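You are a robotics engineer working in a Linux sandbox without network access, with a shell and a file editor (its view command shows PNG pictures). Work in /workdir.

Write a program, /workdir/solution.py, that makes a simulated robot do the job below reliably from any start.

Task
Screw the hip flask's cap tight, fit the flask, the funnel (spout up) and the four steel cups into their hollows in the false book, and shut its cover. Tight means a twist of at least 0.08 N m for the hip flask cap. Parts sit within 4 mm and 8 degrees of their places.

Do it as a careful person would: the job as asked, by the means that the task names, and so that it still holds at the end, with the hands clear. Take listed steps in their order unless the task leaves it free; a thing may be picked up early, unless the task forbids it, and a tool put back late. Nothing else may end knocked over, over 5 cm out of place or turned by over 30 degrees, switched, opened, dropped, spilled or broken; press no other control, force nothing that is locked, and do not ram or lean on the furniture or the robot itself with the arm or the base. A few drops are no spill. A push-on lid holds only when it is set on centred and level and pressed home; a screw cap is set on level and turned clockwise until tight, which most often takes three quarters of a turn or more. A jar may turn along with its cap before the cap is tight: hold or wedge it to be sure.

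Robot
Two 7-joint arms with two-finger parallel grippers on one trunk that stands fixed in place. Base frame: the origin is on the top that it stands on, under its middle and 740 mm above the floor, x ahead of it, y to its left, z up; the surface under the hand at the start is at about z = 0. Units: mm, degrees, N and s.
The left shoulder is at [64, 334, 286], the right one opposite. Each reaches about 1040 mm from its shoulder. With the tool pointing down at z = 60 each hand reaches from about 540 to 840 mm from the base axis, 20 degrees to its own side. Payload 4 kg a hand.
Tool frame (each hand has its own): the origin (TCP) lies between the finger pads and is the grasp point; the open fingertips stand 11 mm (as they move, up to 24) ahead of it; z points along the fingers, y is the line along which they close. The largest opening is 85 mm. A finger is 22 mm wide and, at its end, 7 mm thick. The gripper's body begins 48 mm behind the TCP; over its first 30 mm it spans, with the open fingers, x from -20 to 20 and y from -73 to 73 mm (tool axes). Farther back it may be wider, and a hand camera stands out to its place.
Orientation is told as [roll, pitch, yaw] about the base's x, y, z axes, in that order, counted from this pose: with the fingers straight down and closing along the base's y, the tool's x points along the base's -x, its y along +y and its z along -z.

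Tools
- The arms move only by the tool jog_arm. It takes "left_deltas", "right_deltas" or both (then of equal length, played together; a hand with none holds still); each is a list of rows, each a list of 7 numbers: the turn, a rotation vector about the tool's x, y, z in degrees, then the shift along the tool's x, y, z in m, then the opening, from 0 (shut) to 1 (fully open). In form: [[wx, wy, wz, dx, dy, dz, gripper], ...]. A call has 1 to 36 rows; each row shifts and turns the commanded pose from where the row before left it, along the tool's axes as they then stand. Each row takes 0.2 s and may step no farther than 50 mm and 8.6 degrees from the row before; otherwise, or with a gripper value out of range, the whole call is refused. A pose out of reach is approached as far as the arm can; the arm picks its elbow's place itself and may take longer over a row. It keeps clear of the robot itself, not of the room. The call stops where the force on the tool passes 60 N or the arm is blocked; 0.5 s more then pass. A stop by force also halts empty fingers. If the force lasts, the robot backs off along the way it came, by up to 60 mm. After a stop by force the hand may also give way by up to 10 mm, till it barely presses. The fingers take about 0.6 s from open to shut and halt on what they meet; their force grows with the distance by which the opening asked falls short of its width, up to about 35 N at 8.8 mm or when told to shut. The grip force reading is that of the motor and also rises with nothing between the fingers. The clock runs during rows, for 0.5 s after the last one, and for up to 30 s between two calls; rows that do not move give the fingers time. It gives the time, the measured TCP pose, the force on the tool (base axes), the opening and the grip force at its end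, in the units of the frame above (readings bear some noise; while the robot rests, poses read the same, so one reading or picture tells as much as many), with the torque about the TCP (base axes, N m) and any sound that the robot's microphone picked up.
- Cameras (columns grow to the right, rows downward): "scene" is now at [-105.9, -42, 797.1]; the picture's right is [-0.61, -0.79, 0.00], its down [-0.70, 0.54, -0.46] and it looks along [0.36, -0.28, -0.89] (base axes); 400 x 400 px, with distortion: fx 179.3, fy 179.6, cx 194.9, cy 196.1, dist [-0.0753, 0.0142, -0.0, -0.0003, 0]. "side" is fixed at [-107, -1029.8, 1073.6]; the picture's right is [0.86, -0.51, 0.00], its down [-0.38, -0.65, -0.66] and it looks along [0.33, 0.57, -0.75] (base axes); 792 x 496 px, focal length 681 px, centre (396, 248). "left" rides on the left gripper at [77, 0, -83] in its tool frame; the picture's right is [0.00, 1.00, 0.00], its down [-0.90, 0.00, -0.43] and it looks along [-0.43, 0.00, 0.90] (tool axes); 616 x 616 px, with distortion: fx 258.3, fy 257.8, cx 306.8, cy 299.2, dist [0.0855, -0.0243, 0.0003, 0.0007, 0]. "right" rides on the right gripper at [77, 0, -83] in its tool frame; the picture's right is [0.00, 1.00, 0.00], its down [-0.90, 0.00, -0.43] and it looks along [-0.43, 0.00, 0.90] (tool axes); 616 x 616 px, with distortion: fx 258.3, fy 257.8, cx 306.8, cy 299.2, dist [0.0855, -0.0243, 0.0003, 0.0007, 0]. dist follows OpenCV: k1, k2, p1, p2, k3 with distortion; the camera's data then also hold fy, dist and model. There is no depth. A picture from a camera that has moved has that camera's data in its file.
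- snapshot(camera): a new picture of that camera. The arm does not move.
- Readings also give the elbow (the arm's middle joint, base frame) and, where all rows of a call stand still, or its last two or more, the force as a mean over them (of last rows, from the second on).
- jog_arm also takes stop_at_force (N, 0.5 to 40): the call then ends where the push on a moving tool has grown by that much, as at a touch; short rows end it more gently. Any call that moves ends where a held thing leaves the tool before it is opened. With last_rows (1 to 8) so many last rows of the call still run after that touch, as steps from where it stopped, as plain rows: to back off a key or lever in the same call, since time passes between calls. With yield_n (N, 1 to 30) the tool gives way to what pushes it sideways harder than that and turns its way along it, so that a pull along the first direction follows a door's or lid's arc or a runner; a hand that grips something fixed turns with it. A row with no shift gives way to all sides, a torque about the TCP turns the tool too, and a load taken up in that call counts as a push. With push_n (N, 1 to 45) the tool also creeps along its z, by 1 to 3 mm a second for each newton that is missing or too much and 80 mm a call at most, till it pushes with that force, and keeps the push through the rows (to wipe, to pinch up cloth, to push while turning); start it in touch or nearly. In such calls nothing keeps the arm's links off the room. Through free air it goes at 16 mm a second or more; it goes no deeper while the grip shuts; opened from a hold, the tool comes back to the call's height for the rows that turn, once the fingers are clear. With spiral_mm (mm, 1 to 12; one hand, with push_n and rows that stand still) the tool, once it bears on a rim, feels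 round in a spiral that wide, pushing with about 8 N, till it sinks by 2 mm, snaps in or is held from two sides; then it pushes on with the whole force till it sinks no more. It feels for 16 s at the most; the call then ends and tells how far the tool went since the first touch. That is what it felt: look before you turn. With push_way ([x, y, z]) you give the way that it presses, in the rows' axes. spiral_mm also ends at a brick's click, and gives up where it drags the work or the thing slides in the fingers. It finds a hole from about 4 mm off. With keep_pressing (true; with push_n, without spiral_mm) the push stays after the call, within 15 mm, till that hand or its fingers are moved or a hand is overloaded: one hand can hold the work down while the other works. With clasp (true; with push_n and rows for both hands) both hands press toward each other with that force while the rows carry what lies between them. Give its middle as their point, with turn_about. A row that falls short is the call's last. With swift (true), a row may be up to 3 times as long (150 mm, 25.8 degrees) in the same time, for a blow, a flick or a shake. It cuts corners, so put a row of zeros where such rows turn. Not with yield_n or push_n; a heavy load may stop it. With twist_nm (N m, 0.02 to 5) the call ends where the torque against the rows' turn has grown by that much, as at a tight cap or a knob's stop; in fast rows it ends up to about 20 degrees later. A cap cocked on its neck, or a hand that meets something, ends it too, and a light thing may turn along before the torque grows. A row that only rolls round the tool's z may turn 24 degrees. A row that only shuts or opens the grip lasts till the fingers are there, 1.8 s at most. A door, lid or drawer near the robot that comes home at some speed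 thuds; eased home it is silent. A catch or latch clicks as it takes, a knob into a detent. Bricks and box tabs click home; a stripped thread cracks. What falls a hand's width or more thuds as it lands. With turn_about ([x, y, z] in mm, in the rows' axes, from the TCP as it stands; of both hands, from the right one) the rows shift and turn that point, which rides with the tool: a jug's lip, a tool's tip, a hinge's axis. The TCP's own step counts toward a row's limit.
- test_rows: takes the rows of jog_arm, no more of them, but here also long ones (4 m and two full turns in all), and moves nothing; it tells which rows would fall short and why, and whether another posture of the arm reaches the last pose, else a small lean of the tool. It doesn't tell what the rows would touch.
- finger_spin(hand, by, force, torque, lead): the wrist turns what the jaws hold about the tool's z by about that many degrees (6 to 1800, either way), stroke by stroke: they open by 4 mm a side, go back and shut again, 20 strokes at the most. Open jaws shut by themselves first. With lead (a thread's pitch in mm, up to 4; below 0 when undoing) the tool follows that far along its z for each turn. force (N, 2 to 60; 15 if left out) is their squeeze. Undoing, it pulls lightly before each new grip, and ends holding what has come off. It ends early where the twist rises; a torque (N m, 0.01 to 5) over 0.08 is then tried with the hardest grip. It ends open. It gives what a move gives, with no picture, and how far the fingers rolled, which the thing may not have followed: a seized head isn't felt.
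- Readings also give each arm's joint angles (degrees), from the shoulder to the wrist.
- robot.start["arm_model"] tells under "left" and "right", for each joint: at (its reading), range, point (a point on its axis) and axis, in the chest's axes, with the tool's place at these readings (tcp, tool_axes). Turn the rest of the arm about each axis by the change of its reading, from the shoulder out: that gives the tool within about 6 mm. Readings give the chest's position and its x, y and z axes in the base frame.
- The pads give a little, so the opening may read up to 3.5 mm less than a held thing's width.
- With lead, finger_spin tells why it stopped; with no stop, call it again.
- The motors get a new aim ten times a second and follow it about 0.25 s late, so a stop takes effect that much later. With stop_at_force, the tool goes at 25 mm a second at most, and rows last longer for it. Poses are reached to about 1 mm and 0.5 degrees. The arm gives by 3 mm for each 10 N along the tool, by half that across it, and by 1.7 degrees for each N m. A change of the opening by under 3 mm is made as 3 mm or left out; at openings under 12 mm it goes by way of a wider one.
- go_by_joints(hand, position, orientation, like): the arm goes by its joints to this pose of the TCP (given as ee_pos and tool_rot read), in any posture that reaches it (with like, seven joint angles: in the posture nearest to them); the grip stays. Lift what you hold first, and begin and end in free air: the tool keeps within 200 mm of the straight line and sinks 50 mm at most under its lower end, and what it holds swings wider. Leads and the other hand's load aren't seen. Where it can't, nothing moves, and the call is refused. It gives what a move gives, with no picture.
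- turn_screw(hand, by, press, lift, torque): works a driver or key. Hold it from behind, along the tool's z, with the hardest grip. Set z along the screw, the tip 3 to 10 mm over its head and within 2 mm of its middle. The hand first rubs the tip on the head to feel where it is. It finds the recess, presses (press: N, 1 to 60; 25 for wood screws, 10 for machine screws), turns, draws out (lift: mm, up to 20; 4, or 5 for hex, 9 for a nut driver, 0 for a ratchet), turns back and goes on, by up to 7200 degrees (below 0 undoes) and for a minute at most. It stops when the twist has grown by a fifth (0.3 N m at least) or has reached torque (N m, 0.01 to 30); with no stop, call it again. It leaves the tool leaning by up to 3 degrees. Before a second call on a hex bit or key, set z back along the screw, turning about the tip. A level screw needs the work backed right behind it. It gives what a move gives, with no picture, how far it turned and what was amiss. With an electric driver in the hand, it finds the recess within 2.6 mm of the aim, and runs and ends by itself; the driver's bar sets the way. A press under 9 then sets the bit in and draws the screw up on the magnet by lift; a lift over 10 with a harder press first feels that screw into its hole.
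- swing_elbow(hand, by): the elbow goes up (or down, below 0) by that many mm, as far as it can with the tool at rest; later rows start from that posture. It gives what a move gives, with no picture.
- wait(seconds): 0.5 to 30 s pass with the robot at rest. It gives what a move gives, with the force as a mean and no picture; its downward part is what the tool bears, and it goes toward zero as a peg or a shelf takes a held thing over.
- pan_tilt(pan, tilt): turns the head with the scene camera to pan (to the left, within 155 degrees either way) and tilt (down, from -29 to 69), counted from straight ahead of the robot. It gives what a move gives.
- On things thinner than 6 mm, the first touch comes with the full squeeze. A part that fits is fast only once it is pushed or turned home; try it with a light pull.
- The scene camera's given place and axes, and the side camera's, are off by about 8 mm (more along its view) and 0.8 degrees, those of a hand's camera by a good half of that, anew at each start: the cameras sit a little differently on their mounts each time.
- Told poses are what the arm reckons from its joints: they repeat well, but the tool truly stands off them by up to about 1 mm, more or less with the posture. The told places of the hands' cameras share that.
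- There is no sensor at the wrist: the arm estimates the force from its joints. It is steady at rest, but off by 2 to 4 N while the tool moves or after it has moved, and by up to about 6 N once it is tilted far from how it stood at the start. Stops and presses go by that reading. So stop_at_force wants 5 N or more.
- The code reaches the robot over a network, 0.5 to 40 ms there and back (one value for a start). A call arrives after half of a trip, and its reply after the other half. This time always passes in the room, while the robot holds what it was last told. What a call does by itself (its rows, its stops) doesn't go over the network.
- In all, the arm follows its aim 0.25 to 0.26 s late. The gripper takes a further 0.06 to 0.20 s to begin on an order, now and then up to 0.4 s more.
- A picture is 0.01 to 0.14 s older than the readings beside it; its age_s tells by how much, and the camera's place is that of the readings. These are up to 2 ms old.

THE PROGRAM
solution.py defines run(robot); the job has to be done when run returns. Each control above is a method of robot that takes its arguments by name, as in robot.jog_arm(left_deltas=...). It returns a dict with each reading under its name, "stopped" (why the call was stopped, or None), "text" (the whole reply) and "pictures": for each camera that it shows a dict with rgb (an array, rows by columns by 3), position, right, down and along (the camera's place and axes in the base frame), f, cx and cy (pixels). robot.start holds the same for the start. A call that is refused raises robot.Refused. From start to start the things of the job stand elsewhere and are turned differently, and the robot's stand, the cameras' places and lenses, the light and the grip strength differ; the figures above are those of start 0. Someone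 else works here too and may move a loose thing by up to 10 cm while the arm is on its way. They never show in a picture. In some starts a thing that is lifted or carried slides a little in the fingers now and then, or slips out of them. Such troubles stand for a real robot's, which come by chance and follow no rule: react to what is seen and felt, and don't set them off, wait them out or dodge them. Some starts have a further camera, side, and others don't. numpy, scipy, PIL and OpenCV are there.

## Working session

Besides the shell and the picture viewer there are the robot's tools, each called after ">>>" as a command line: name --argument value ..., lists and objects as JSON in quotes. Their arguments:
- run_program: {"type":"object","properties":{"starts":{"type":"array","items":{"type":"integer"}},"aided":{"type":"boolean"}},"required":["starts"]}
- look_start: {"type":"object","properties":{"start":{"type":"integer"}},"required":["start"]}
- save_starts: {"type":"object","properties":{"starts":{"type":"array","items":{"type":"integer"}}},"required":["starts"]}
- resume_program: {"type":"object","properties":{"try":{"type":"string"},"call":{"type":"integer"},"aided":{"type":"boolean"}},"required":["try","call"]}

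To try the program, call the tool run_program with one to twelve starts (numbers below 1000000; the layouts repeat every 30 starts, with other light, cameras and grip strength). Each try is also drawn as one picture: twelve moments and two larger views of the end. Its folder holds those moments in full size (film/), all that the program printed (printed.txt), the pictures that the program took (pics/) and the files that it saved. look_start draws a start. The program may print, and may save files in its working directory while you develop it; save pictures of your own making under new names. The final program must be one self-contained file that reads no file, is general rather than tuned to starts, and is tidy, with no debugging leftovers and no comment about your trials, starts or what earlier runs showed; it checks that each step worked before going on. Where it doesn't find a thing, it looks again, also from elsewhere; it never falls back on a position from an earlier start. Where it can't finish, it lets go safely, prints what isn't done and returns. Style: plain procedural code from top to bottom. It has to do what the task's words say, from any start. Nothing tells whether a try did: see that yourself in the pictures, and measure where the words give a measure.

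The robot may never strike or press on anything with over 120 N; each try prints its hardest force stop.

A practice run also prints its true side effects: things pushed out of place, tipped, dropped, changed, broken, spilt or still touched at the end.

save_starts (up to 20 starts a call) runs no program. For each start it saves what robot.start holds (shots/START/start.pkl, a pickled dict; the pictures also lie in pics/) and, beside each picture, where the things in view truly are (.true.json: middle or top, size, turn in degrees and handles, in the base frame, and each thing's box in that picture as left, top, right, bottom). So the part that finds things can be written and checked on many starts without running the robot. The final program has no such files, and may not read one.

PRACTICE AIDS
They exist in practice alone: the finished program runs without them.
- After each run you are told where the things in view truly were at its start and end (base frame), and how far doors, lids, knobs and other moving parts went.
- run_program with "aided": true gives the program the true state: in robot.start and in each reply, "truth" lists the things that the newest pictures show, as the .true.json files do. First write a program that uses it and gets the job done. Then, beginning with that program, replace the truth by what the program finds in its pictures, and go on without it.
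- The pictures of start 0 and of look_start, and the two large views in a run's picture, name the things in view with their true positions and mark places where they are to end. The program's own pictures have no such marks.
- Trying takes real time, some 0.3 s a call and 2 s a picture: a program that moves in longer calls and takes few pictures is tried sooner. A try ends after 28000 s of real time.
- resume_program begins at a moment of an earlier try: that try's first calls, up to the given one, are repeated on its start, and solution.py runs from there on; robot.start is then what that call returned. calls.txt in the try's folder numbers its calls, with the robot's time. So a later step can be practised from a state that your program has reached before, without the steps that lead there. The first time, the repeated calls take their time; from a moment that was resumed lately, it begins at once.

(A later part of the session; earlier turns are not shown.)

```bash
cd /workdir && cat src/50_find.py src/60_look.py
```

```text
# ---------------------------------------------------------------- finding the things

def edge_field(view, blur):
    """For each pixel, the doubled direction across the edge there, about 1 long on a clear edge's middle line."""
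    if blur not in view.fields:
        smooth = cv2.GaussianBlur(view.colour, (0, 0), 0.6) * np.float32([1, 1.3, 0.7])
        across, down = cv2.Scharr(smooth, -1, 1, 0) / 32, cv2.Scharr(smooth, -1, 0, 1) / 32
        xx, yy, xy = np.sum(across ** 2, -1), np.sum(down ** 2, -1), np.sum(across * down, -1)
        strength = np.sqrt(xx + yy) + 1e-6
        field = np.stack([xx - yy, 2 * xy], -1) / (strength * np.sqrt(2 * cv2.GaussianBlur(xx + yy, (0, 0), 2) + 0.04 ** 2))[..., None]
        view.fields[blur] = cv2.GaussianBlur(field, (0, 0), blur) if blur else field
    return view.fields[blur]


def edges_in_sight(kind, pose, views, bodies):
    """For each view that shows a fair part of the thing: the view, and the points and directions of the edges."""
    sights = []
    for view in views:
        points, along = outline(kind, apply(inverse(pose), eye(view)))
        shows = in_sight(view, apply(pose, points), bodies[id(view)])
        if shows.mean() > 0.25:
            sights.append((view, apply(pose, points[shows]), along[shows] @ pose[:3, :3].T))
    return sights


def agreement(sights, changes, blur):
    """How well the edges fit the pictures after each of the small changes of pose: about 0 by chance, 1 at best."""
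    total, count = np.zeros(len(changes)), 6.0
    for view, points, along in sights:
        x, y = unit(project(view, points + 0.1 * along) - project(view, points)).T
        field = sample(edge_field(view, blur), project(view, apply(changes, points).astype(np.float32)))
        total += field[..., 0] @ (y * y - x * x) - field[..., 1] @ (2 * x * y)
        count += len(points)
    return total / count


def screens_near(place, views, without=()):
    """For each view, the bodies that may hide something near the place."""
    things = [body for thing in W.things if not any(thing is other for other in without) for body in thing_solids(thing)]
    return {id(view): [body for body in view.screens + things if hidden(eye(view), place, [body], 70)[0]] for view in views}


def refine(kind, pose, views, bodies, axes, spread, stiffness=0.0):
    """Climb to the best fit nearby, by shifts and turns along the axes of the given frame that are about spread large."""
    spread = np.array(spread, float)
    wide = np.stack(combinations(*[np.linspace(-2, 2, 2 * int(size / step) + 1) * (size >= step)
                                   for size, step in zip(spread, (0.6, 0.6, 0.6, 2, 2, 2))]), -1)
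    near = np.stack(combinations(*[(-1 / max(size, 1), 0, 1 / max(size, 1)) if size else (0,) for size in spread]), -1)
    found, start, score = np.zeros(6), pose, 0.0
    for rounds, blur in (([wide, near, near / 2], 1.2), ([near / n for n in (2, 2, 4, 4, 8, 16)], 0)):
        sights = edges_in_sight(kind, pose, views, bodies)
        for tries in rounds:
            steps = found + tries
            poses = axes @ nudge(steps * spread) @ inverse(axes) @ start
            scores = agreement(sights, poses @ inverse(pose), blur)
            best = np.argmax(scores - (stiffness + 1e-6) * np.sum(steps ** 2, 1))
            found, score = steps[best], scores[best]
        pose = poses[best]
    return pose, score


def rough_fits(kind, poses, shifts, views, bodies, count=3):
    """The few best of the poses, each moved by whichever of the shifts suits it best."""
    scores = np.array([agreement(edges_in_sight(kind, pose, views, bodies), shifts, 1.2) for pose in poses])
    return [shifts[np.argmax(scores[i])] @ poses[i] for i in np.argsort(-scores.max(1))[:count]]


def fit_resting(kind, lean, place, views, bodies, reach=21.0):
    """The best pose near a place of a thing that rests there in the given way, and its score."""
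    is_round = "flask" not in kind and lean % 180 == 0
    yaws = [0] if is_round else np.arange(0, 360 if lean else 180, 10 if "flask" in kind else 20)
    shifts = shift(*combinations(*[np.arange(-reach, reach + 1, 3)] * 2))
    fits = [refine(kind, pose, views, bodies, frame(apply(pose, MIDDLE[kind] * UP)), (1.5, 1.5, 0, 0, 0, 0 if is_round else 4))
            for pose in rough_fits(kind, frame(place) @ turn("z", yaws) @ resting(kind, lean), shifts, views, bodies)]
    return max(fits, key=lambda fit: fit[1])


def fit_held(thing, view):
    """The best pose of a held thing, which may have slid and turned between the pads, and its score."""
    pads = view.tool @ shift(z=14)
    bodies = screens_near(pads[:3, 3], [view], [thing])
    x, z = combinations(np.arange(-26, 27, 2), np.arange(-9, 19, 3))
    turned = pads @ turn("y", np.arange(-42, 43, 6)) @ inverse(pads) @ thing.pose
    starts = [thing.pose] + rough_fits(thing.kind, turned, pads @ shift(x, 0, z) @ inverse(pads), [view], bodies)
    spread = (1.7, 0.59, 1.7, 3.9 if thing.kind in ("cup", "funnel") else 1, 3.9, 0)
    fits = [refine(thing.kind, pose, [view], bodies, pads, spread, 0.008) for pose in starts]
    slides = [length(apply(pose, hull_points(thing.kind)) - apply(thing.pose, hull_points(thing.kind))).mean() for pose, _ in fits]
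    return fits[np.argmax([score - min(0.03 * np.sqrt(slide), 0.15) for (_, score), slide in zip(fits, slides)])]


def oddness(view, points):
    """How much the picture changes along the wood's grain at the points of a grid laid along it; NaN if unseen."""
    colour = ndimage.gaussian_filter(sample(view.colour, project(view, points)), (0.8, 0.8, 0), order=(1, 0, 0))
    odd = np.clip(length(colour * [1, 1.5, 0.7]) * 12 - 0.25, 0, 1)
    seen = in_sight(view, points) & (length(points - eye(view)) < 600)
    coarse = hidden(eye(view), points[::2, ::2], view.screens + [block(W.book, (-90, 90), (-122, 122), (0, WALL_TOP))], 6)
    seen &= ~np.kron(coarse, np.ones((2, 2), bool))[:len(seen), :seen.shape[1]]
    seen = ndimage.binary_erosion(seen, iterations=2)
    share = ndimage.gaussian_filter(seen.astype(float), 4)
    return np.where(share > 0.6, ndimage.gaussian_filter(odd * seen, 4), np.nan)


def odd_places(views, pitch=2.5):
    """Places on the table where the pictures show something other than wood, the clearest first."""
    corners = apply(turn("z", -W.grain) @ W.table, [(x, y, 0) for x in W.table_x for y in W.table_y])
    points = grid_points(turn("z", W.grain), *np.c_[corners.min(0), corners.max(0)][:2], pitch, 14)
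    for view in views:
        if "odd" not in view.fields:
            view.fields["odd"] = oddness(view, points)
    odd = np.ma.masked_invalid([view.fields["odd"] for view in views])
    odd = np.exp(np.ma.log(odd + 0.02).mean(0)).filled(0) * (inland(points) > 12)
    peaks = (odd == ndimage.maximum_filter(odd, 13)) & (odd > 0.07)
    return points[peaks][np.argsort(-odd[peaks])] * (1, 1, 0)


def best_views(place, views, count=4):
    """The views that show a place best."""
    around = place + np.array([(0, 0, 15), (15, 0, 5), (-15, 0, 5), (0, 15, 5), (0, -15, 5)])
    views = [view for view in views if in_sight(view, around, view.screens).sum() > 3]
    views.sort(key=lambda view: length(eye(view) - place))
    return [view for view in views[:count] if length(eye(view) - place) < 620]


def identify(place, views, choices):
    """Of the choices of kind and lean, the thing that best fits the pictures of a place, and its score."""
    views = best_views(place, views)
    bodies, found = screens_near(place, views), (None, 0.0)
    taken = [body for thing in W.things for body in thing_solids(thing)] + book_solids() + stand_solids()
    for kind, lean in choices if views else ():
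        pose, score = fit_resting(kind, lean, place, views, bodies, 48 if "flask" in kind else 27)
        thing = new_thing(kind, pose, views)
        if score > found[1] and min(distance_to(body, middle_of(thing)) for body in taken) > 5:
            found = thing, score
    return found


def missing():
    kinds = list(W.parts)
    for thing in W.things:
        kinds.remove(thing.kind)
    return kinds


def explained(place):
    return any(distance_to(body, place + 12 * UP) < 22 for thing in W.things for body in thing_solids(thing))


# ---------------------------------------------------------------- looking about

def go_to_best(hand, joints, costs, what):
    """Travel to the cheapest of the postures to which there is a way."""
    for patient, index in product((False, True), np.argsort(costs)[:min(np.isfinite(costs).sum(), 12)]):
        if try_travel(hand, joints[index], patient):
            return index
    raise Trouble(f"the {hand} hand cannot get {what}")


def posture_costs(hand, poses, berth=20.0):
    """The joints for poses in free air and the cost of going there, which is infinite where the arm cannot be."""
    joints, costs = solve(hand, poses), np.full(len(poses), np.inf)
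    able = in_range(joints)
    if able.any():
        load = None if W.held[hand] is None else load_spheres(W.held[hand])
        room = clearance(hand, joints[able], W.reading[hand + "_width"], obstacles(hand), load)
        costs[able] = np.where(room > berth, effort(joints_now(hand), joints[able]) + strain(joints[able]), np.inf)
    return joints, costs


def hovering(hand, radii, heights, yaws):
    """Poses all round an arm's foot, with the tool pointing down."""
    heading, radius, height, yaw = combinations(np.arange(-150, 151, 15), radii, heights, yaws)
    return shift(*W.shoulder[hand][:2]) @ turn("z", heading) @ shift(radius, 0, height) @ hand_down(yaw)


def park(hand):
    """Draw an arm in and turn it away from the work."""
    if W.parked[hand] is W.aim[hand]:
        return
    poses = hovering(hand, (185,), (340,), (-90, 0, 90))
    joints, costs = posture_costs(hand, poses)
    places = apply(poses, [(0, 0, 0), CAMERA_PLACE])[..., :2]
    work = [W.book[:2, 3], W.shoulder[OTHER[hand]][:2] / 2]
    away = np.min([length(places - place).min(1) for place in work], 0)
    go_to_best(hand, joints, costs - np.minimum(away, 450) / 25, "out of the way")
    W.parked[hand] = W.aim[hand]


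def look(hand):
    """Take a picture with a hand's camera, and make sure by it that the book is where it was."""
    view = snapshot(hand)
    if hand in W.calibrated and W.cover > 80 and match_book_edges(view, W.book, 2)[3] > 150:
        book, count, share = fit_book([view], W.book, (6, 3, 2))
        if share > 0.5 and length(step_between(W.book, book)) < 1.5:
            W.book_views += [view] * (count > 140 and len(W.book_views) < 14)
        elif share > 0.5:
            W.book, W.book_views = book, []
        else:
            before = W.book
            if find_book([view], 0.4) and fit_book([view], W.book, (2,))[2] > 0.5:
                W.book_views = []
                raise Trouble("the book has been moved")
            W.book = before
    return view


def look_at(hand, point, distance, unlike=(), without=(), apart=28.0):
    """Take a picture of a point, from another direction and with the hand turned otherwise than in the views unlike."""
    yaw, tilt, aside, scale = combinations(np.arange(0, 360, 20), (-40, -20, 0, 20, 40), (-0.45, 0, 0.45), (1, 1.3, 1.7))
    rays = unit(np.stack([np.full_like(aside, -0.43), aside, np.full_like(aside, 0.9)], -1))
    poses = frame(point) @ hand_down(yaw, tilt) @ frame(-CAMERA_PLACE - (distance * scale)[:, None] * rays)
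    joints, costs = posture_costs(hand, poses)
    eyes = apply(poses, CAMERA_PLACE)
    costs += 4 * scale + np.abs(aside) + np.abs(tilt) / 25 + np.maximum(angle_between(eyes - point, UP) - 45, 0) / 6
    for offset in [(0, 0, 0), (16, 0, 0), (-16, 0, 0), (0, 16, 0), (0, -16, 0)]:
        costs += 4 * hidden(eyes, point + offset, [body for body in obstacles(hand, without) if body.name != "unseen"])
    for view in unlike:
        costs += np.maximum(apart - angle_between(eyes - point, eye(view) - point), 0) / 3
        costs += np.maximum(2.5 * apart - angle_between(poses[:, :3, 1], view.tool[:3, 1]), 0) / 12
        costs += np.maximum(distance / 2 - length(poses[:, :3, 3] - view.tool[:3, 3]), 0) / 15
    go_to_best(hand, joints, costs, "a view")
    return look(hand)


def find_book(views, least=0.55):
    """Find the book afresh in whichever picture shows it best. Tells whether one did."""
    (match, book), view = max(((spot_book(view), view) for view in views), key=lambda found: found[0][0])
    if match > least:
        W.book = fit_book([view], book)[0] if view.name in OTHER else book
    return match > least


def calibrate(hand):
    """Measure the book's pose and the camera's seat on the hand together, from pictures with the hand turned."""
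    for _ in range(3):
        views = []
        for _ in range(3):
            views.append(look_at(hand, apply(W.book, (0, 0, 25)), 270, views))
        for depth in (0, 20, -20):
            W.mount[hand] = shift(z=depth)
            if find_book(views):
                W.book = fit_book(views, W.book, calibrate=hand)[0]
                if min(fit_book([view], W.book, (2,))[2] for view in views) > 0.65:
                    W.book_views += views
                    W.calibrated.add(hand)
                    return refit_camera(hand)
        W.mount[hand] = np.eye(4)
        find_book([views[-1], snapshot("scene")])
    raise Trouble(f"the {hand} camera's pictures of the book do not agree")


def refit_camera(hand):
    if sum(view.name == hand for view in W.book_views) >= 3:
        W.book = fit_book(W.book_views, W.book, (6, 4, 3, 2, 2), hand)[0]


def use(hand):
    """Make a hand the one at work."""
    if W.held[OTHER[hand]] is None:
        park(OTHER[hand])
    if hand not in W.calibrated:
        calibrate(hand)


def nearest_hand():
    """The empty hand that is nearest to the book."""
    return min((hand for hand in OTHER if W.held[hand] is None), key=lambda hand: length(W.shoulder[hand] - W.book[:3, 3]))


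def change_cost(hand):
    """About how many seconds it takes to make a hand the one at work."""
    return 8.0 * (W.parked[OTHER[hand]] is not W.aim[OTHER[hand]]) + 8.0 * (hand not in W.calibrated)


def covered(pose, cells, bodies):
    """Which cells of the table a hand's camera sees well from each of the tool poses."""
    eyes = apply(pose, [CAMERA_PLACE])
    x, y, z = np.moveaxis(apply(inverse(pose @ frame(CAMERA_PLACE) @ turn("y", -25.5)), cells), -1, 0)
    good = (np.abs(y) < 1.0 * z) & (x < 0.95 * z) & (x > -0.08 * z) & (length(cells - eyes) < 520)
    return good & (angle_between(eyes - cells, UP) < 52) & ~hidden(eyes, cells, bodies)


def survey(hand, cells, views, least_gain):
    """Add pictures to the views till the cells of the table have been seen from two places, as far as it pays."""
    poses = hovering(hand, (240, 380, 520, 640), (230,), np.arange(0, 360, 45))
    sees = covered(poses, cells, book_solids() + stand_solids() + arm_solids(OTHER[hand]))
    for _ in range(10):
        wanted = np.maximum(2 - sum((covered(view.tool, cells, view.screens) for view in views), np.zeros(len(cells))), 0)
        gain = sees @ wanted
        for view in views:
            gain[(length(apply(poses, CAMERA_PLACE) - eye(view)) < 100) & (view.cover == W.cover)] = 0
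        joints, costs = posture_costs(hand, poses)
        costs = np.where(gain >= least_gain, (costs + 3) / np.maximum(gain, 1), np.inf)
        if np.isinf(costs).all():
            return
        go_to_best(hand, joints, costs, "a view of the table")
        views.append(look(hand))


def close_views(hand, place, count, distance=170):
    views = []
    for _ in range(count):
        views.append(look_at(hand, place, distance, views, apart=45))
    return views


def find_things(hand, views, dismissed):
    """Add the missing things that the views show. What is doubtful or not upright is first looked at from close by."""
    places = odd_places(views)[:24]
    every = [(kind, lean) for kind in sorted(set(W.parts)) for lean in LEANS[kind]]
    for choices in ([(kind, 0) for kind in ("cup", "funnel", "cap")], [(kind, lean) for kind, lean in every if "flask" in kind],
                    [(kind, lean) for kind, lean in every if "flask" not in kind]):
        for place in places:
            if explained(place) or not any(kind in missing() for kind, _ in choices):
                continue
            thing, score = identify(place, views, choices)
            if thing is None or thing.kind not in missing() or score < 0.4:
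                continue
            sure = score > 0.52 and len(thing.views) > 1 and (thing.pose[2, 2] > 0.9 or "flask" in thing.kind)
            if not sure or thing.kind == "cap":
                place = middle_of(thing)
                if len(choices) == 3 and not sure or any(length(place - other) < 15 for other in dismissed):
                    continue
                dismissed.append(place)
                thing, score = identify(place * (1, 1, 0), close_views(hand, place, 1 if sure else 3) + views, every)
            if score > 0.45 and thing.kind in missing():
                W.things.append(thing)


def search(hand, near=None):
    """Find the missing things: near a place if one is given, then all over the table, then under the cover."""
    cells = table_cells()
    x, y, _ = apply(inverse(W.book), cells).T
    under_cover = cells[(x < -100) & (x > -260) & (np.abs(y) < 130)]
    W.clutter = [block(W.table, W.table_x, W.table_y, (0, 115 if any("flask" in kind for kind in missing()) else 40), name="unseen")]
    use(hand)
    views, dismissed = [view for view in W.book_views if not W.things], []
    rounds = [(cells, 60), (cells, 5), (under_cover, 3)]
    for area, least_gain in rounds if near is None else [(cells[length(cells - near) < 170], 8)] + rounds:
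        if area is under_cover and W.cover > 100:
            swing_cover(COVER_UPRIGHT)
            use(hand)
        survey(hand, area, views, least_gain)
        refit_camera(hand)
        find_things(hand, views, dismissed)
        if not missing():
            break
    W.clutter = []


def table_cells(pitch=30, z=12.0):
    return grid_points(W.table, np.add(W.table_x, (20, -10)), np.add(W.table_y, (20, -10)), pitch, z).reshape(-1, 3)


def find_workplace():
    """Find the book and the table, turning the head if need be."""
    views = [make_view(name, W.robot.start["pictures"][name]) for name in ("scene", "left", "right")]
    pan, tilt = W.reading["head pan, tilt"]
    for further in (45, -45, 90, -90, None):
        if find_book(views):
            return find_table(views)
        if further is None:
            raise Trouble("the book is not to be seen")
        W.reading = W.robot.pan_tilt(pan=float(np.clip(pan + further, -150, 150)), tilt=tilt)
        views.append(snapshot("scene"))
```

```bash
cd /workdir && cat src/70_carry.py src/75_cover.py
```

```text
# ---------------------------------------------------------------- planning grips

BACK_OFF, LIFT = 70.0, 55.0


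def new_grip(tip, tilt, width, yaw=0, cost=0.0, packs=False):
    """A grip with the middle of the fingertips at tip (along the heading yaw, and up) in the thing's frame.

    packs tells whether the thing can be set into its hollow with it.
    """
    pose = turn("z", yaw) @ shift(tip[0], 0, tip[1]) @ hand_down(0, tilt) @ shift(z=-fingertip(width))
    return Record(pose=pose, tilt=tilt, width=width, cost=cost, packs=packs)


def past(height, depth, tilt):
    """Where the fingertips are when they reach depth beyond a height on the thing's axis."""
    return -depth * np.sin(np.radians(tilt)), height - depth * np.cos(np.radians(tilt))


def grips_for(kind):
    """The grips from above, more or less tilted, and those from the side by which a thing is turned over."""
    tilts = {tilt: (tilt / 18) ** 2 for tilt in (0, 15, -15, 30, -30, 45, -45)}
    if kind == "cup":
        return ([new_grip(past(36, 11, tilt), tilt, 37, 0, cost, True) for tilt, cost in {**tilts, 60: 12}.items()]
                + [new_grip(past(36, 11, tilt), tilt, 37, 0, 9) for tilt in (85, -85)]
                + [new_grip(past(20, 6, tilt), tilt, 33, 0, 9) for tilt in (120, 135, -135)])
    if kind == "funnel":
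        return ([new_grip(past(31, 5.5 * np.cos(np.radians(tilt)), tilt), tilt, 8.6, 0, 2 * cost, True) for tilt, cost in tilts.items()]
                + [new_grip((-8.5, 11.7), 60, 38, 0, 30)] + [new_grip(past(4, 8, tilt), tilt, 38, 0, 9) for tilt in (110, -110)])
    if kind == "cap":
        sines = {tilt: np.sin(np.radians(tilt)) for tilt in tilts}
        return ([new_grip((-7 * sines[tilt], 2.4 + 11 * abs(sines[tilt])), tilt, 18.5, 0, cost, tilt == 0) for tilt, cost in tilts.items()]
                + [new_grip((side * x, z), side * tilt, 18.5, 0, cost) for side in (1, -1)
                   for x, z, tilt, cost in ((0, 10, 45, 18), (-2.2, 11.7, 60, 9), (-6.5, 7.5, 90, 4), (-2.2, 3.3, 120, 9))])
    return ([new_grip((0, CAP_SEAT + 2.4), 0, 18.5, 0, 6)] * (kind != "flask")
            + [new_grip(past(80, 10, tilt), tilt, 58, 90, cost / 2) for tilt, cost in {**tilts, 60: 12}.items()]
            + [new_grip(past(82, 8, tilt), tilt, 20, 0, cost / 2) for tilt, cost in tilts.items() if kind == "flask"]
            + [new_grip(past(47, depth, side * (90 - lean)), side * (90 - lean), 58, 90, (lean / 12) ** 2, abs(lean) <= 20)
               for lean, depth in ((0, 6), (10, 6), (-10, 6), (20, 4.5), (-20, 4.5), (30, 2.8), (-30, 2.8)) for side in (1, -1)])


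def spun(kind, poses):
    """The poses, each with all the turns about the thing's axis that leave it looking the same."""
    return np.asarray(poses)[..., None, :, :] @ turn("z", np.arange(0, 360, 180 if "flask" in kind else 15))


def grip_costs(hand, kind, poses, grip, bodies, slack, least_room=0.5):
    """What it costs to take up or set down a thing in each of the poses with a grip, and the joints at each.

    The fingers come and go along the tool's axis, opened wider by slack; the thing goes straight up or down.
    """
    tools = (poses @ grip.pose).reshape(-1, 4, 4)
    costs, joints = np.full(len(tools), np.inf), np.zeros((len(tools), 6))
    level = np.flatnonzero((np.abs(tools[:, 2, 1]) < 0.13 + abs(grip.pose[2, 1])) & (tools[:, 2, 2] < -0.05))
    if len(level):
        path = [shift(z=z) @ tools[level] for z in (LIFT, 20)] + [tools[level] @ shift(z=-z) for z in (0, 15, 35, BACK_OFF)]
        run, able = follow(hand, np.stack(path, 1))
        level, run = level[able], run[able]
    if len(level):
        load = load_spheres(Record(kind=kind, grip=grip.pose))
        empty = clearance(hand, run[:, 2:].reshape(-1, 6), grip.width + slack, bodies).reshape(-1, 4)
        loaded = clearance(hand, run[:, :2].reshape(-1, 6), grip.width, bodies, load).reshape(-1, 2)
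        room = np.minimum(empty.min(1), loaded.min(1))
        costs[level] = np.where(room > least_room, 2 * strain(run).max(1) + 12 / np.maximum(room, 0.5), np.inf)
        joints[level] = run[:, 2]
    for shunned_hand, pose in W.shunned:
        alike = (length(tools[:, :3, 3] - pose[:3, 3]) < 25) & (np.abs(tools[:, :3, :3] - pose[:3, :3]).max((1, 2)) < 0.35)
        costs += 15 * alike * (shunned_hand == hand)
    return costs.reshape(poses.shape[:-2]), joints.reshape(poses.shape[:-2] + (6,))


def grip_obstacles(hand, thing):
    return obstacles(hand, [thing], other_arm=False)


def free_spots(thing, room):
    """Places on the table with room round them, out of the cover's reach and away from the edges."""
    spots = table_cells(50, 0)
    spots = spots[inland(spots) > 110]
    bodies = stand_solids()[:2] + [block(W.book, (-250, 90), (-122, 122), (0, 140))]
    bodies += [body for other in W.things if other is not thing for body in thing_solids(other)]
    free = np.min([distance_to(body, spots + 15 * UP) for body in bodies], 0) > room
    return spots[free & (np.min([length((spots - foot)[:, :2]) for foot in W.shoulder.values()], 0) > 280)]


def held_grip(hand):
    return Record(**{**vars(W.grip[hand]), "pose": W.held[hand].grip})


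def ways_to_take(thing):
    """For each hand and grip with which the thing can be had, the best way, as (cost, hand, grip, pose, joints)."""
    for hand in OTHER:
        if W.held[hand] is thing:
            return [(0.0, hand, held_grip(hand), thing.pose, joints_now(hand))]
    ways, poses = [], spun(thing.kind, thing.pose)
    for hand in [hand for hand in OTHER if W.held[hand] is None]:
        bodies = grip_obstacles(hand, thing)
        for grip in grips_for(thing.kind):
            costs, joints = grip_costs(hand, thing.kind, poses, grip, bodies, 14)
            costs = costs + effort(joints_now(hand), joints) / 2 + grip.cost + change_cost(hand)
            best = np.argmin(costs)
            if np.isfinite(costs[best]):
                ways.append((costs[best], hand, grip, poses[best], joints[best]))
    return ways


def best_move(thing, ways, targets, extra=0.0):
    """The cheapest way to bring the thing to one of the target poses, each of which may bear an extra cost."""
    best, targets = Record(cost=np.inf), spun(thing.kind, targets)
    for cost, hand, grip, pose, first in sorted(ways, key=lambda way: way[0]):
        if cost + np.min(extra) < best.cost:
            costs, joints = grip_costs(hand, thing.kind, targets, grip, grip_obstacles(hand, thing), 4)
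            costs = cost + costs + effort(first, joints) / 2 + np.reshape(extra, (-1, 1))
            index = np.unravel_index(np.argmin(costs), costs.shape)
            if costs[index] < best.cost:
                best = Record(cost=costs[index], hand=hand, grip=grip, start=pose, target=targets[index], index=index[0])
    return best


def relay_poses(thing, onward):
    """Poses on the table from which the thing can be taken with one of the onward (cost, hand, grip), and their costs."""
    spots = free_spots(thing, 95 if "flask" in thing.kind else 70)
    reach = np.min([np.abs(length((spots - W.shoulder[hand])[:, :2]) - 450) for _, hand, _ in onward], 0)
    detour = length(spots - thing.pose[:3, 3]) + length(spots - W.book[:3, 3]) / 2 + reach
    spots = spots[np.argsort(detour)[:40:2]]
    rests = [turn("z", yaw) @ resting(thing.kind, lean) for lean in LEANS[thing.kind]
             if lean == 0 or "flask" in thing.kind or lean < 180 and thing.pose[2, 2] < 0.8
             for yaw in (range(0, 360, 30) if lean or "flask" in thing.kind else (0,))]
    poses = (frame(spots)[:, None] @ np.array(rests)).reshape(-1, 4, 4)
    costs = [cost + grip_costs(hand, thing.kind, spun(thing.kind, poses), grip, grip_obstacles(hand, thing), 14)[0].min(1)
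             for cost, hand, grip in onward]
    return poses, np.min(costs, 0)


def plan_carry(thing, targets, extra=0.0, packing=False):
    """The next move toward one of the targets: straight there, or to where the thing can be gripped anew.

    The move names the angle at which it needs the cover.
    """
    plans, now = [Record(cost=np.inf)], W.cover
    try:
        for cover, toll in ((now, 0), (other_cover_angle(), 18)):
            if min(plan.cost for plan in plans) < toll + 4:
                break
            W.cover = cover
            ways = ways_to_take(thing)
            plans.append(best_move(thing, [way for way in ways if way[2].packs or not packing], targets, extra + toll))
            plans[-1].cover, plans[-1].final = cover, True
            if ways and min(plan.cost for plan in plans) > toll + 30:
                onward = [(np.min(grip_costs(hand, thing.kind, spun(thing.kind, targets), grip, grip_obstacles(hand, thing), 4)[0].min(1)
                                  + extra) + grip.cost + 8 * (hand not in W.calibrated), hand, grip)
                          for hand in OTHER for grip in grips_for(thing.kind) if grip.packs or not packing]
                anyhow = [(150, hand, grips_for(thing.kind)[0]) for hand in W.calibrated]
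                poses, costs = relay_poses(thing, sorted(onward, key=lambda way: way[0])[:8] + anyhow)
                plans.append(best_move(thing, ways, poses, costs + toll + 25))
                plans[-1].cover, plans[-1].final = cover, False
    finally:
        W.cover = now
    best = min(plans, key=lambda plan: plan.cost)
    if np.isinf(best.cost):
        raise Trouble(f"there is no way to move the {thing.kind}")
    return best


# ---------------------------------------------------------------- taking up and setting down

def lose(thing, why):
    """Note that a thing is not where it was taken to be, so that it is searched for."""
    for hand in OTHER:
        if W.held[hand] is thing:
            W.held[hand] = None
    W.things = [other for other in W.things if other is not thing]
    W.last_seen = middle_of(thing) * (1, 1, 0)
    raise Trouble(f"the {thing.kind} {why}")


def check_resting(hand, thing):
    """Look whether a thing still rests where it did, and measure its pose anew."""
    view, axes = look(hand), frame(middle_of(thing))
    views = thing.views[:2] + [view]
    bodies = screens_near(axes[:3, 3], views, [thing])
    turning = 0 if "flask" not in thing.kind and abs(thing.pose[2, 2]) > 0.99 else 2
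    if not edges_in_sight(thing.kind, thing.pose, [view], bodies):
        return
    pose, score = refine(thing.kind, thing.pose, [view], bodies, axes, (2.5, 2.5, 0, 0, 0, turning), 0.004)
    if score < 0.33:
        lose(thing, "is not where it was")
    if length(step_between(thing.pose, pose)) > 2.5:
        views = [view]
    thing.pose = refine(thing.kind, pose, views, bodies, axes, (0.5, 0.5, 0, 0, 0, turning / 2))[0]
    thing.views = views[::-1]


def check_held(hand):
    """Look how the held thing now sits in the fingers. Gives the picture."""
    thing, view = W.held[hand], look(hand)
    pose, score = fit_held(thing, view)
    if score > 0.3:
        thing.pose, thing.grip = pose, inverse(pose) @ view.tool
    return view


def settle(hand, pose):
    """Go to a pose nearby as exactly as the joints allow."""
    move(hand, [pose], 6, rest=1)
    for _ in range(2):
        if length(step_between(pose, tool_pose(hand))[:3]) > 0.5:
            correct(hand)
            move(hand, [pose], 6, rest=1)


def take(hand, thing, grip, pose):
    """Close the fingers on a thing that rests in the given one of its like poses."""
    use(hand)
    thing.pose = pose
    set_opening(hand, grip.width + 14)
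    W.shunned.append((hand, pose @ grip.pose))
    travel(hand, follow(hand, pose @ grip.pose @ shift(z=[0, -BACK_OFF]))[0][1])
    check_resting(hand, thing)
    tool = thing.pose @ grip.pose
    if not robot_accepts(hand, [tool @ shift(z=-35), tool, shift(z=20) @ tool]):
        raise Trouble(f"the {hand} arm cannot reach the {thing.kind} that way")
    move(hand, [tool @ shift(z=-BACK_OFF + 10), tool @ shift(z=-32)], 14)
    correct(hand)
    move(hand, [tool @ shift(z=-28), tool], 5, stop_at_force=12)
    if length(step_between(tool, tool_pose(hand))[:3]) > 0.8:
        settle(hand, tool)
    set_opening(hand, grip.width - 10)
    if abs(W.reading[hand + "_width"] - grip.width) > 4.5:
        let_go(hand, grip.width + 14)
        lose(thing, "did not come to lie between the fingers")
    W.shunned.pop()
    W.held[hand], W.grip[hand] = thing, grip
    seat = inverse(tool_pose(hand)) @ thing.pose
    thing.grip = grip.pose @ shift(*(inverse(grip.pose)[:3, 3] - seat[:3, 3]) * (1, 0, 1))
    thing.views, thing.hollow = [], None


def let_go(hand, opening):
    thing, W.held[hand] = W.held[hand], None
    if thing is not None:
        thing.grip = None
    set_opening(hand, opening)
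    move(hand, [W.aim[hand] @ shift(z=-20)], 7)
    move(hand, [W.aim[hand] @ shift(z=20 - BACK_OFF)], 20, rest=1)


def lift(hand):
    move(hand, [shift(z=z) @ W.aim[hand] for z in (3, 10, LIFT)], 16, rest=1)
    check_held(hand)


def line_up(hand, target, height):
    """Hold the thing at a height over a target, looking again as long as it is found to have slid in the fingers."""
    thing = W.held[hand]
    for _ in range(3):
        before = thing.grip
        if np.isinf(grip_costs(hand, thing.kind, target[None], held_grip(hand), grip_obstacles(hand, thing), 2, -2.0)[0][0]):
            move(hand, [shift(z=LIFT - thing.pose[2, 3] + target[2, 3]) @ W.aim[hand]], 12)
            raise Trouble(f"the {thing.kind} has slid too far in the fingers")
        move(hand, [shift(z=height) @ target @ thing.grip], 12, rest=1)
        view = check_held(hand)
        if length(step_between(before, thing.grip)) < 6:
            break
    return view


def set_down(hand, target, in_book):
    """Bring the held thing over a target, line it up, lower it till it bears, and let go."""
    thing, seat = W.held[hand], inverse(W.book) @ target
    W.shunned.append((hand, target @ thing.grip))
    travel(hand, follow(hand, shift(z=[0, LIFT]) @ target @ thing.grip)[0][1])
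    check_held(hand)
    for attempt in range(3):
        target = W.book @ seat if in_book else target
        view = line_up(hand, target, 18)
        if in_book:
            book, count, _ = fit_book([view], W.book, (4, 3, 2))
            target = (book if count > 40 else W.book) @ seat
            settle(hand, shift(z=14) @ target @ thing.grip)
        tool = target @ thing.grip
        jog(hand, [shift(z=-2) @ tool], 3, stop_at_force=7)
        if tool_pose(hand)[2, 3] < tool[2, 3] + 3.5:
            break
    else:
        move(hand, [shift(z=LIFT) @ tool], 12)
        raise Trouble(f"the {thing.kind} does not go down into its place")
    W.shunned.pop()
    let_go(hand, W.grip[hand].width + (5 if in_book else 9))
    thing.pose = target
    if not in_book:
        check_resting(hand, thing)


def make_move(thing, plan, in_book=False):
    if W.held[plan.hand] is not thing:
        take(plan.hand, thing, plan.grip, plan.start)
    if apply(thing.pose, hull_points(thing.kind))[:, 2].min() < 30:
        lift(plan.hand)
    set_down(plan.hand, plan.target, in_book)


def carry(thing, targets, extra=0.0, packing=False):
    """Bring a thing to one of the targets. Gives that target's index."""
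    for _ in range(5):
        plan = plan_carry(thing, targets, extra, packing)
        if abs(plan.cover - W.cover) > 20:
            swing_cover(plan.cover)
        if W.held[OTHER[plan.hand]] is None:
            park(OTHER[plan.hand])
        make_move(thing, plan, packing and plan.final)
        if plan.final:
            return plan.index
    raise Trouble(f"the {thing.kind} does not get any nearer to its place")


# ---------------------------------------------------------------- the cover

FORK_OPENING = 40.0


def other_cover_angle():
    """The cover stays put wide open, and by the friction of its hinge also upright."""
    return COVER_UPRIGHT if W.cover > 120 else COVER_OPEN


def fork_poses(start, end, place, heading, swivel, steepness, flip):
    """Tool poses in which the open fingers, astride an edge of the cover, swing it from one angle to another.

    The edge's place and outward heading are in the cover's frame. The finger on the cover's lower side bears it.
    """
    angle = np.linspace(start, end, int(abs(end - start) / 4) + 2)
    bearing = np.interp(angle, (74, 88) if end < start else (97, 112), (1, -1))
    angle, bearing = np.r_[start, angle, end], np.r_[0.3 * bearing[0] * (start > 120), bearing, bearing[-1] * (end < 20)]
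    lean = np.interp(angle, (3.5, 90, 90 + 1300 / steepness), (52, 28 - steepness, -steepness))
    swivel = swivel - 0.45 * heading * np.sin(np.radians(angle))
    depth = np.interp(angle, (3.5, 5, 8, 12), (5, 6, 10, 14)) - 9 * np.abs(np.sin(np.radians(swivel)))
    edge = cover_frame(angle) @ shift(*place) @ turn("z", heading) @ turn("y", -lean)
    tips = edge @ shift(-depth, 0, bearing * (FORK_OPENING / 2 - 2)) @ turn("z", swivel)
    poses = tips @ pointing((0, 0, 0), (-1, 0, 0), (0, 0, flip)) @ shift(z=-fingertip(FORK_OPENING))
    if end < 20:
        poses[-1] = frame(9 * (W.book @ turn("z", heading))[:3, 0]) @ poses[-1]
    return np.array([poses[0] @ shift(z=-45), *poses, poses[-1] @ shift(z=-45)])


def plan_swing(end):
    """Ways to swing the cover to an angle, as (cost, hand, poses, first posture), the best first."""
    edges = [((COVER_WIDTH, y), 0) for y in (-85, -40, 40, 85)] + [((155, 122 * side), 90 * side) for side in (-1, 1)]
    plans = []
    for hand in OTHER:
        bodies = obstacles(hand, cover=False, other_arm=False)
        for (place, heading), swivel, steepness, flip in product(edges, (-40, -20, 0, 20, 40), (28, 42), (-1, 1)):
            poses = fork_poses(W.cover, end, place, heading, swivel, steepness, flip)
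            joints, able = follow(hand, poses)
            if able:
                room = clearance(hand, joints, FORK_OPENING, [body for body in bodies if body.name != "book"]).min()
                cost = effort(joints_now(hand), joints[0]) + 3 * strain(joints).max() + (abs(swivel) + 3 * steepness) / 10 + abs(heading) / 45
                if room > 4:
                    plans.append((cost + 40 / room + change_cost(hand), hand, poses, joints[0]))
    return sorted(plans, key=lambda plan: plan[0])


def cover_angle(views):
    """The angle at which the cover's red border and outer face fit the pictures best, and by how much they stand out."""
    points = grid_points(np.eye(4), (44, 192), (-133, 134), 7).reshape(-1, 3)
    beyond = np.maximum(points[:, 0] - COVER_WIDTH, np.abs(points[:, 1]) - 122)
    angles, scores = np.arange(0, COVER_OPEN + 0.1, 0.5), 0
    for view in views:
        places = apply(cover_frame(angles), points)
        shows = in_sight(view, places, [body for body in view.screens if body.name not in ("book", "cover")])
        redness = sample(view.colour, project(view, places))[..., 2]
        outer = apply(inverse(cover_frame(angles)), eye(view))[:, 2] > 0
        border, around, face = ((np.sum(redness * shows * zone, 1) + 5 * np.median(redness[shows])) / (np.sum(shows & zone, 1) + 5)
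                                for zone in ((beyond < 0) & (beyond > -6), beyond > 0, beyond < -16))
        scores = scores + (border - around + np.where(outer, np.minimum(face - border, 0), 0)) / len(views)
    return angles[np.argmax(scores)], scores.max()


def check_cover(hand):
    """Measure the angle at which the cover now stands."""
    views = []
    for _ in range(3):
        views.append(look_at(hand, apply(cover_frame(W.cover), (110, 0, 0)), 280, views))
        angle, score = cover_angle(views)
        if score > 0.12 and (len(views) > 1 or abs(angle - W.cover) < 5):
            W.cover, W.cover_known = angle, True
            return
    raise Trouble("the cover is not to be seen")


def swing_cover(end):
    for _, hand, poses, first in plan_swing(end)[:10]:
        use(hand)
        set_opening(hand, FORK_OPENING)
        if try_travel(hand, first) and robot_accepts(hand, poses[1:]):
            W.cover_known = False
            move(hand, poses[1:3], 12)
            move(hand, poses[3:-4], 14)
            W.cover = end
            move(hand, poses[-4:-1], 3, rest=1)
            move(hand, poses[-1:], 20)
            return check_cover(hand)
    if end > 20 or W.cover < 120:
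        raise Trouble("no hand can swing the cover")
    swing_cover(COVER_UPRIGHT)
    return swing_cover(end)


def press_cover(hand, force):
    """Press the cover home with the shut fingers. Gives the height at which they found it."""
    y, yaw, tilt = combinations((0, -60, 60), np.arange(0, 360, 30), (0, -15, 15, -30, 30))
    poses = W.book @ shift(60, y, 95) @ hand_down(yaw, tilt) @ shift(z=-fingertip(0))
    poses = poses[follow(hand, shift(z=[0, -50])[None] @ poses[:, None])[1]]
    set_opening(hand, 0)
    joints, costs = posture_costs(hand, poses)
    pose = poses[go_to_best(hand, joints, costs + angle_between(poses[:, :3, 2], -UP) / 4, "over the cover")]
    jog(hand, [shift(z=-46 - 0.35 * force) @ pose], 4, stop_at_force=force)
    height = apply(tool_pose(hand), [(x, 0, fingertip(0)) for x in (-11, 11)])[:, 2].min()
    move(hand, [pose], 12)
    return height


def shut_cover():
    if W.cover > 20:
        swing_cover(COVER_AJAR)
    hand = nearest_hand()
    use(hand)
    for force in (10, 40):
        if press_cover(hand, force) < HINGE[2] + 4.5:
            W.cover, W.shut = 0.0, True
            return
    raise Trouble("the cover does not shut")
```

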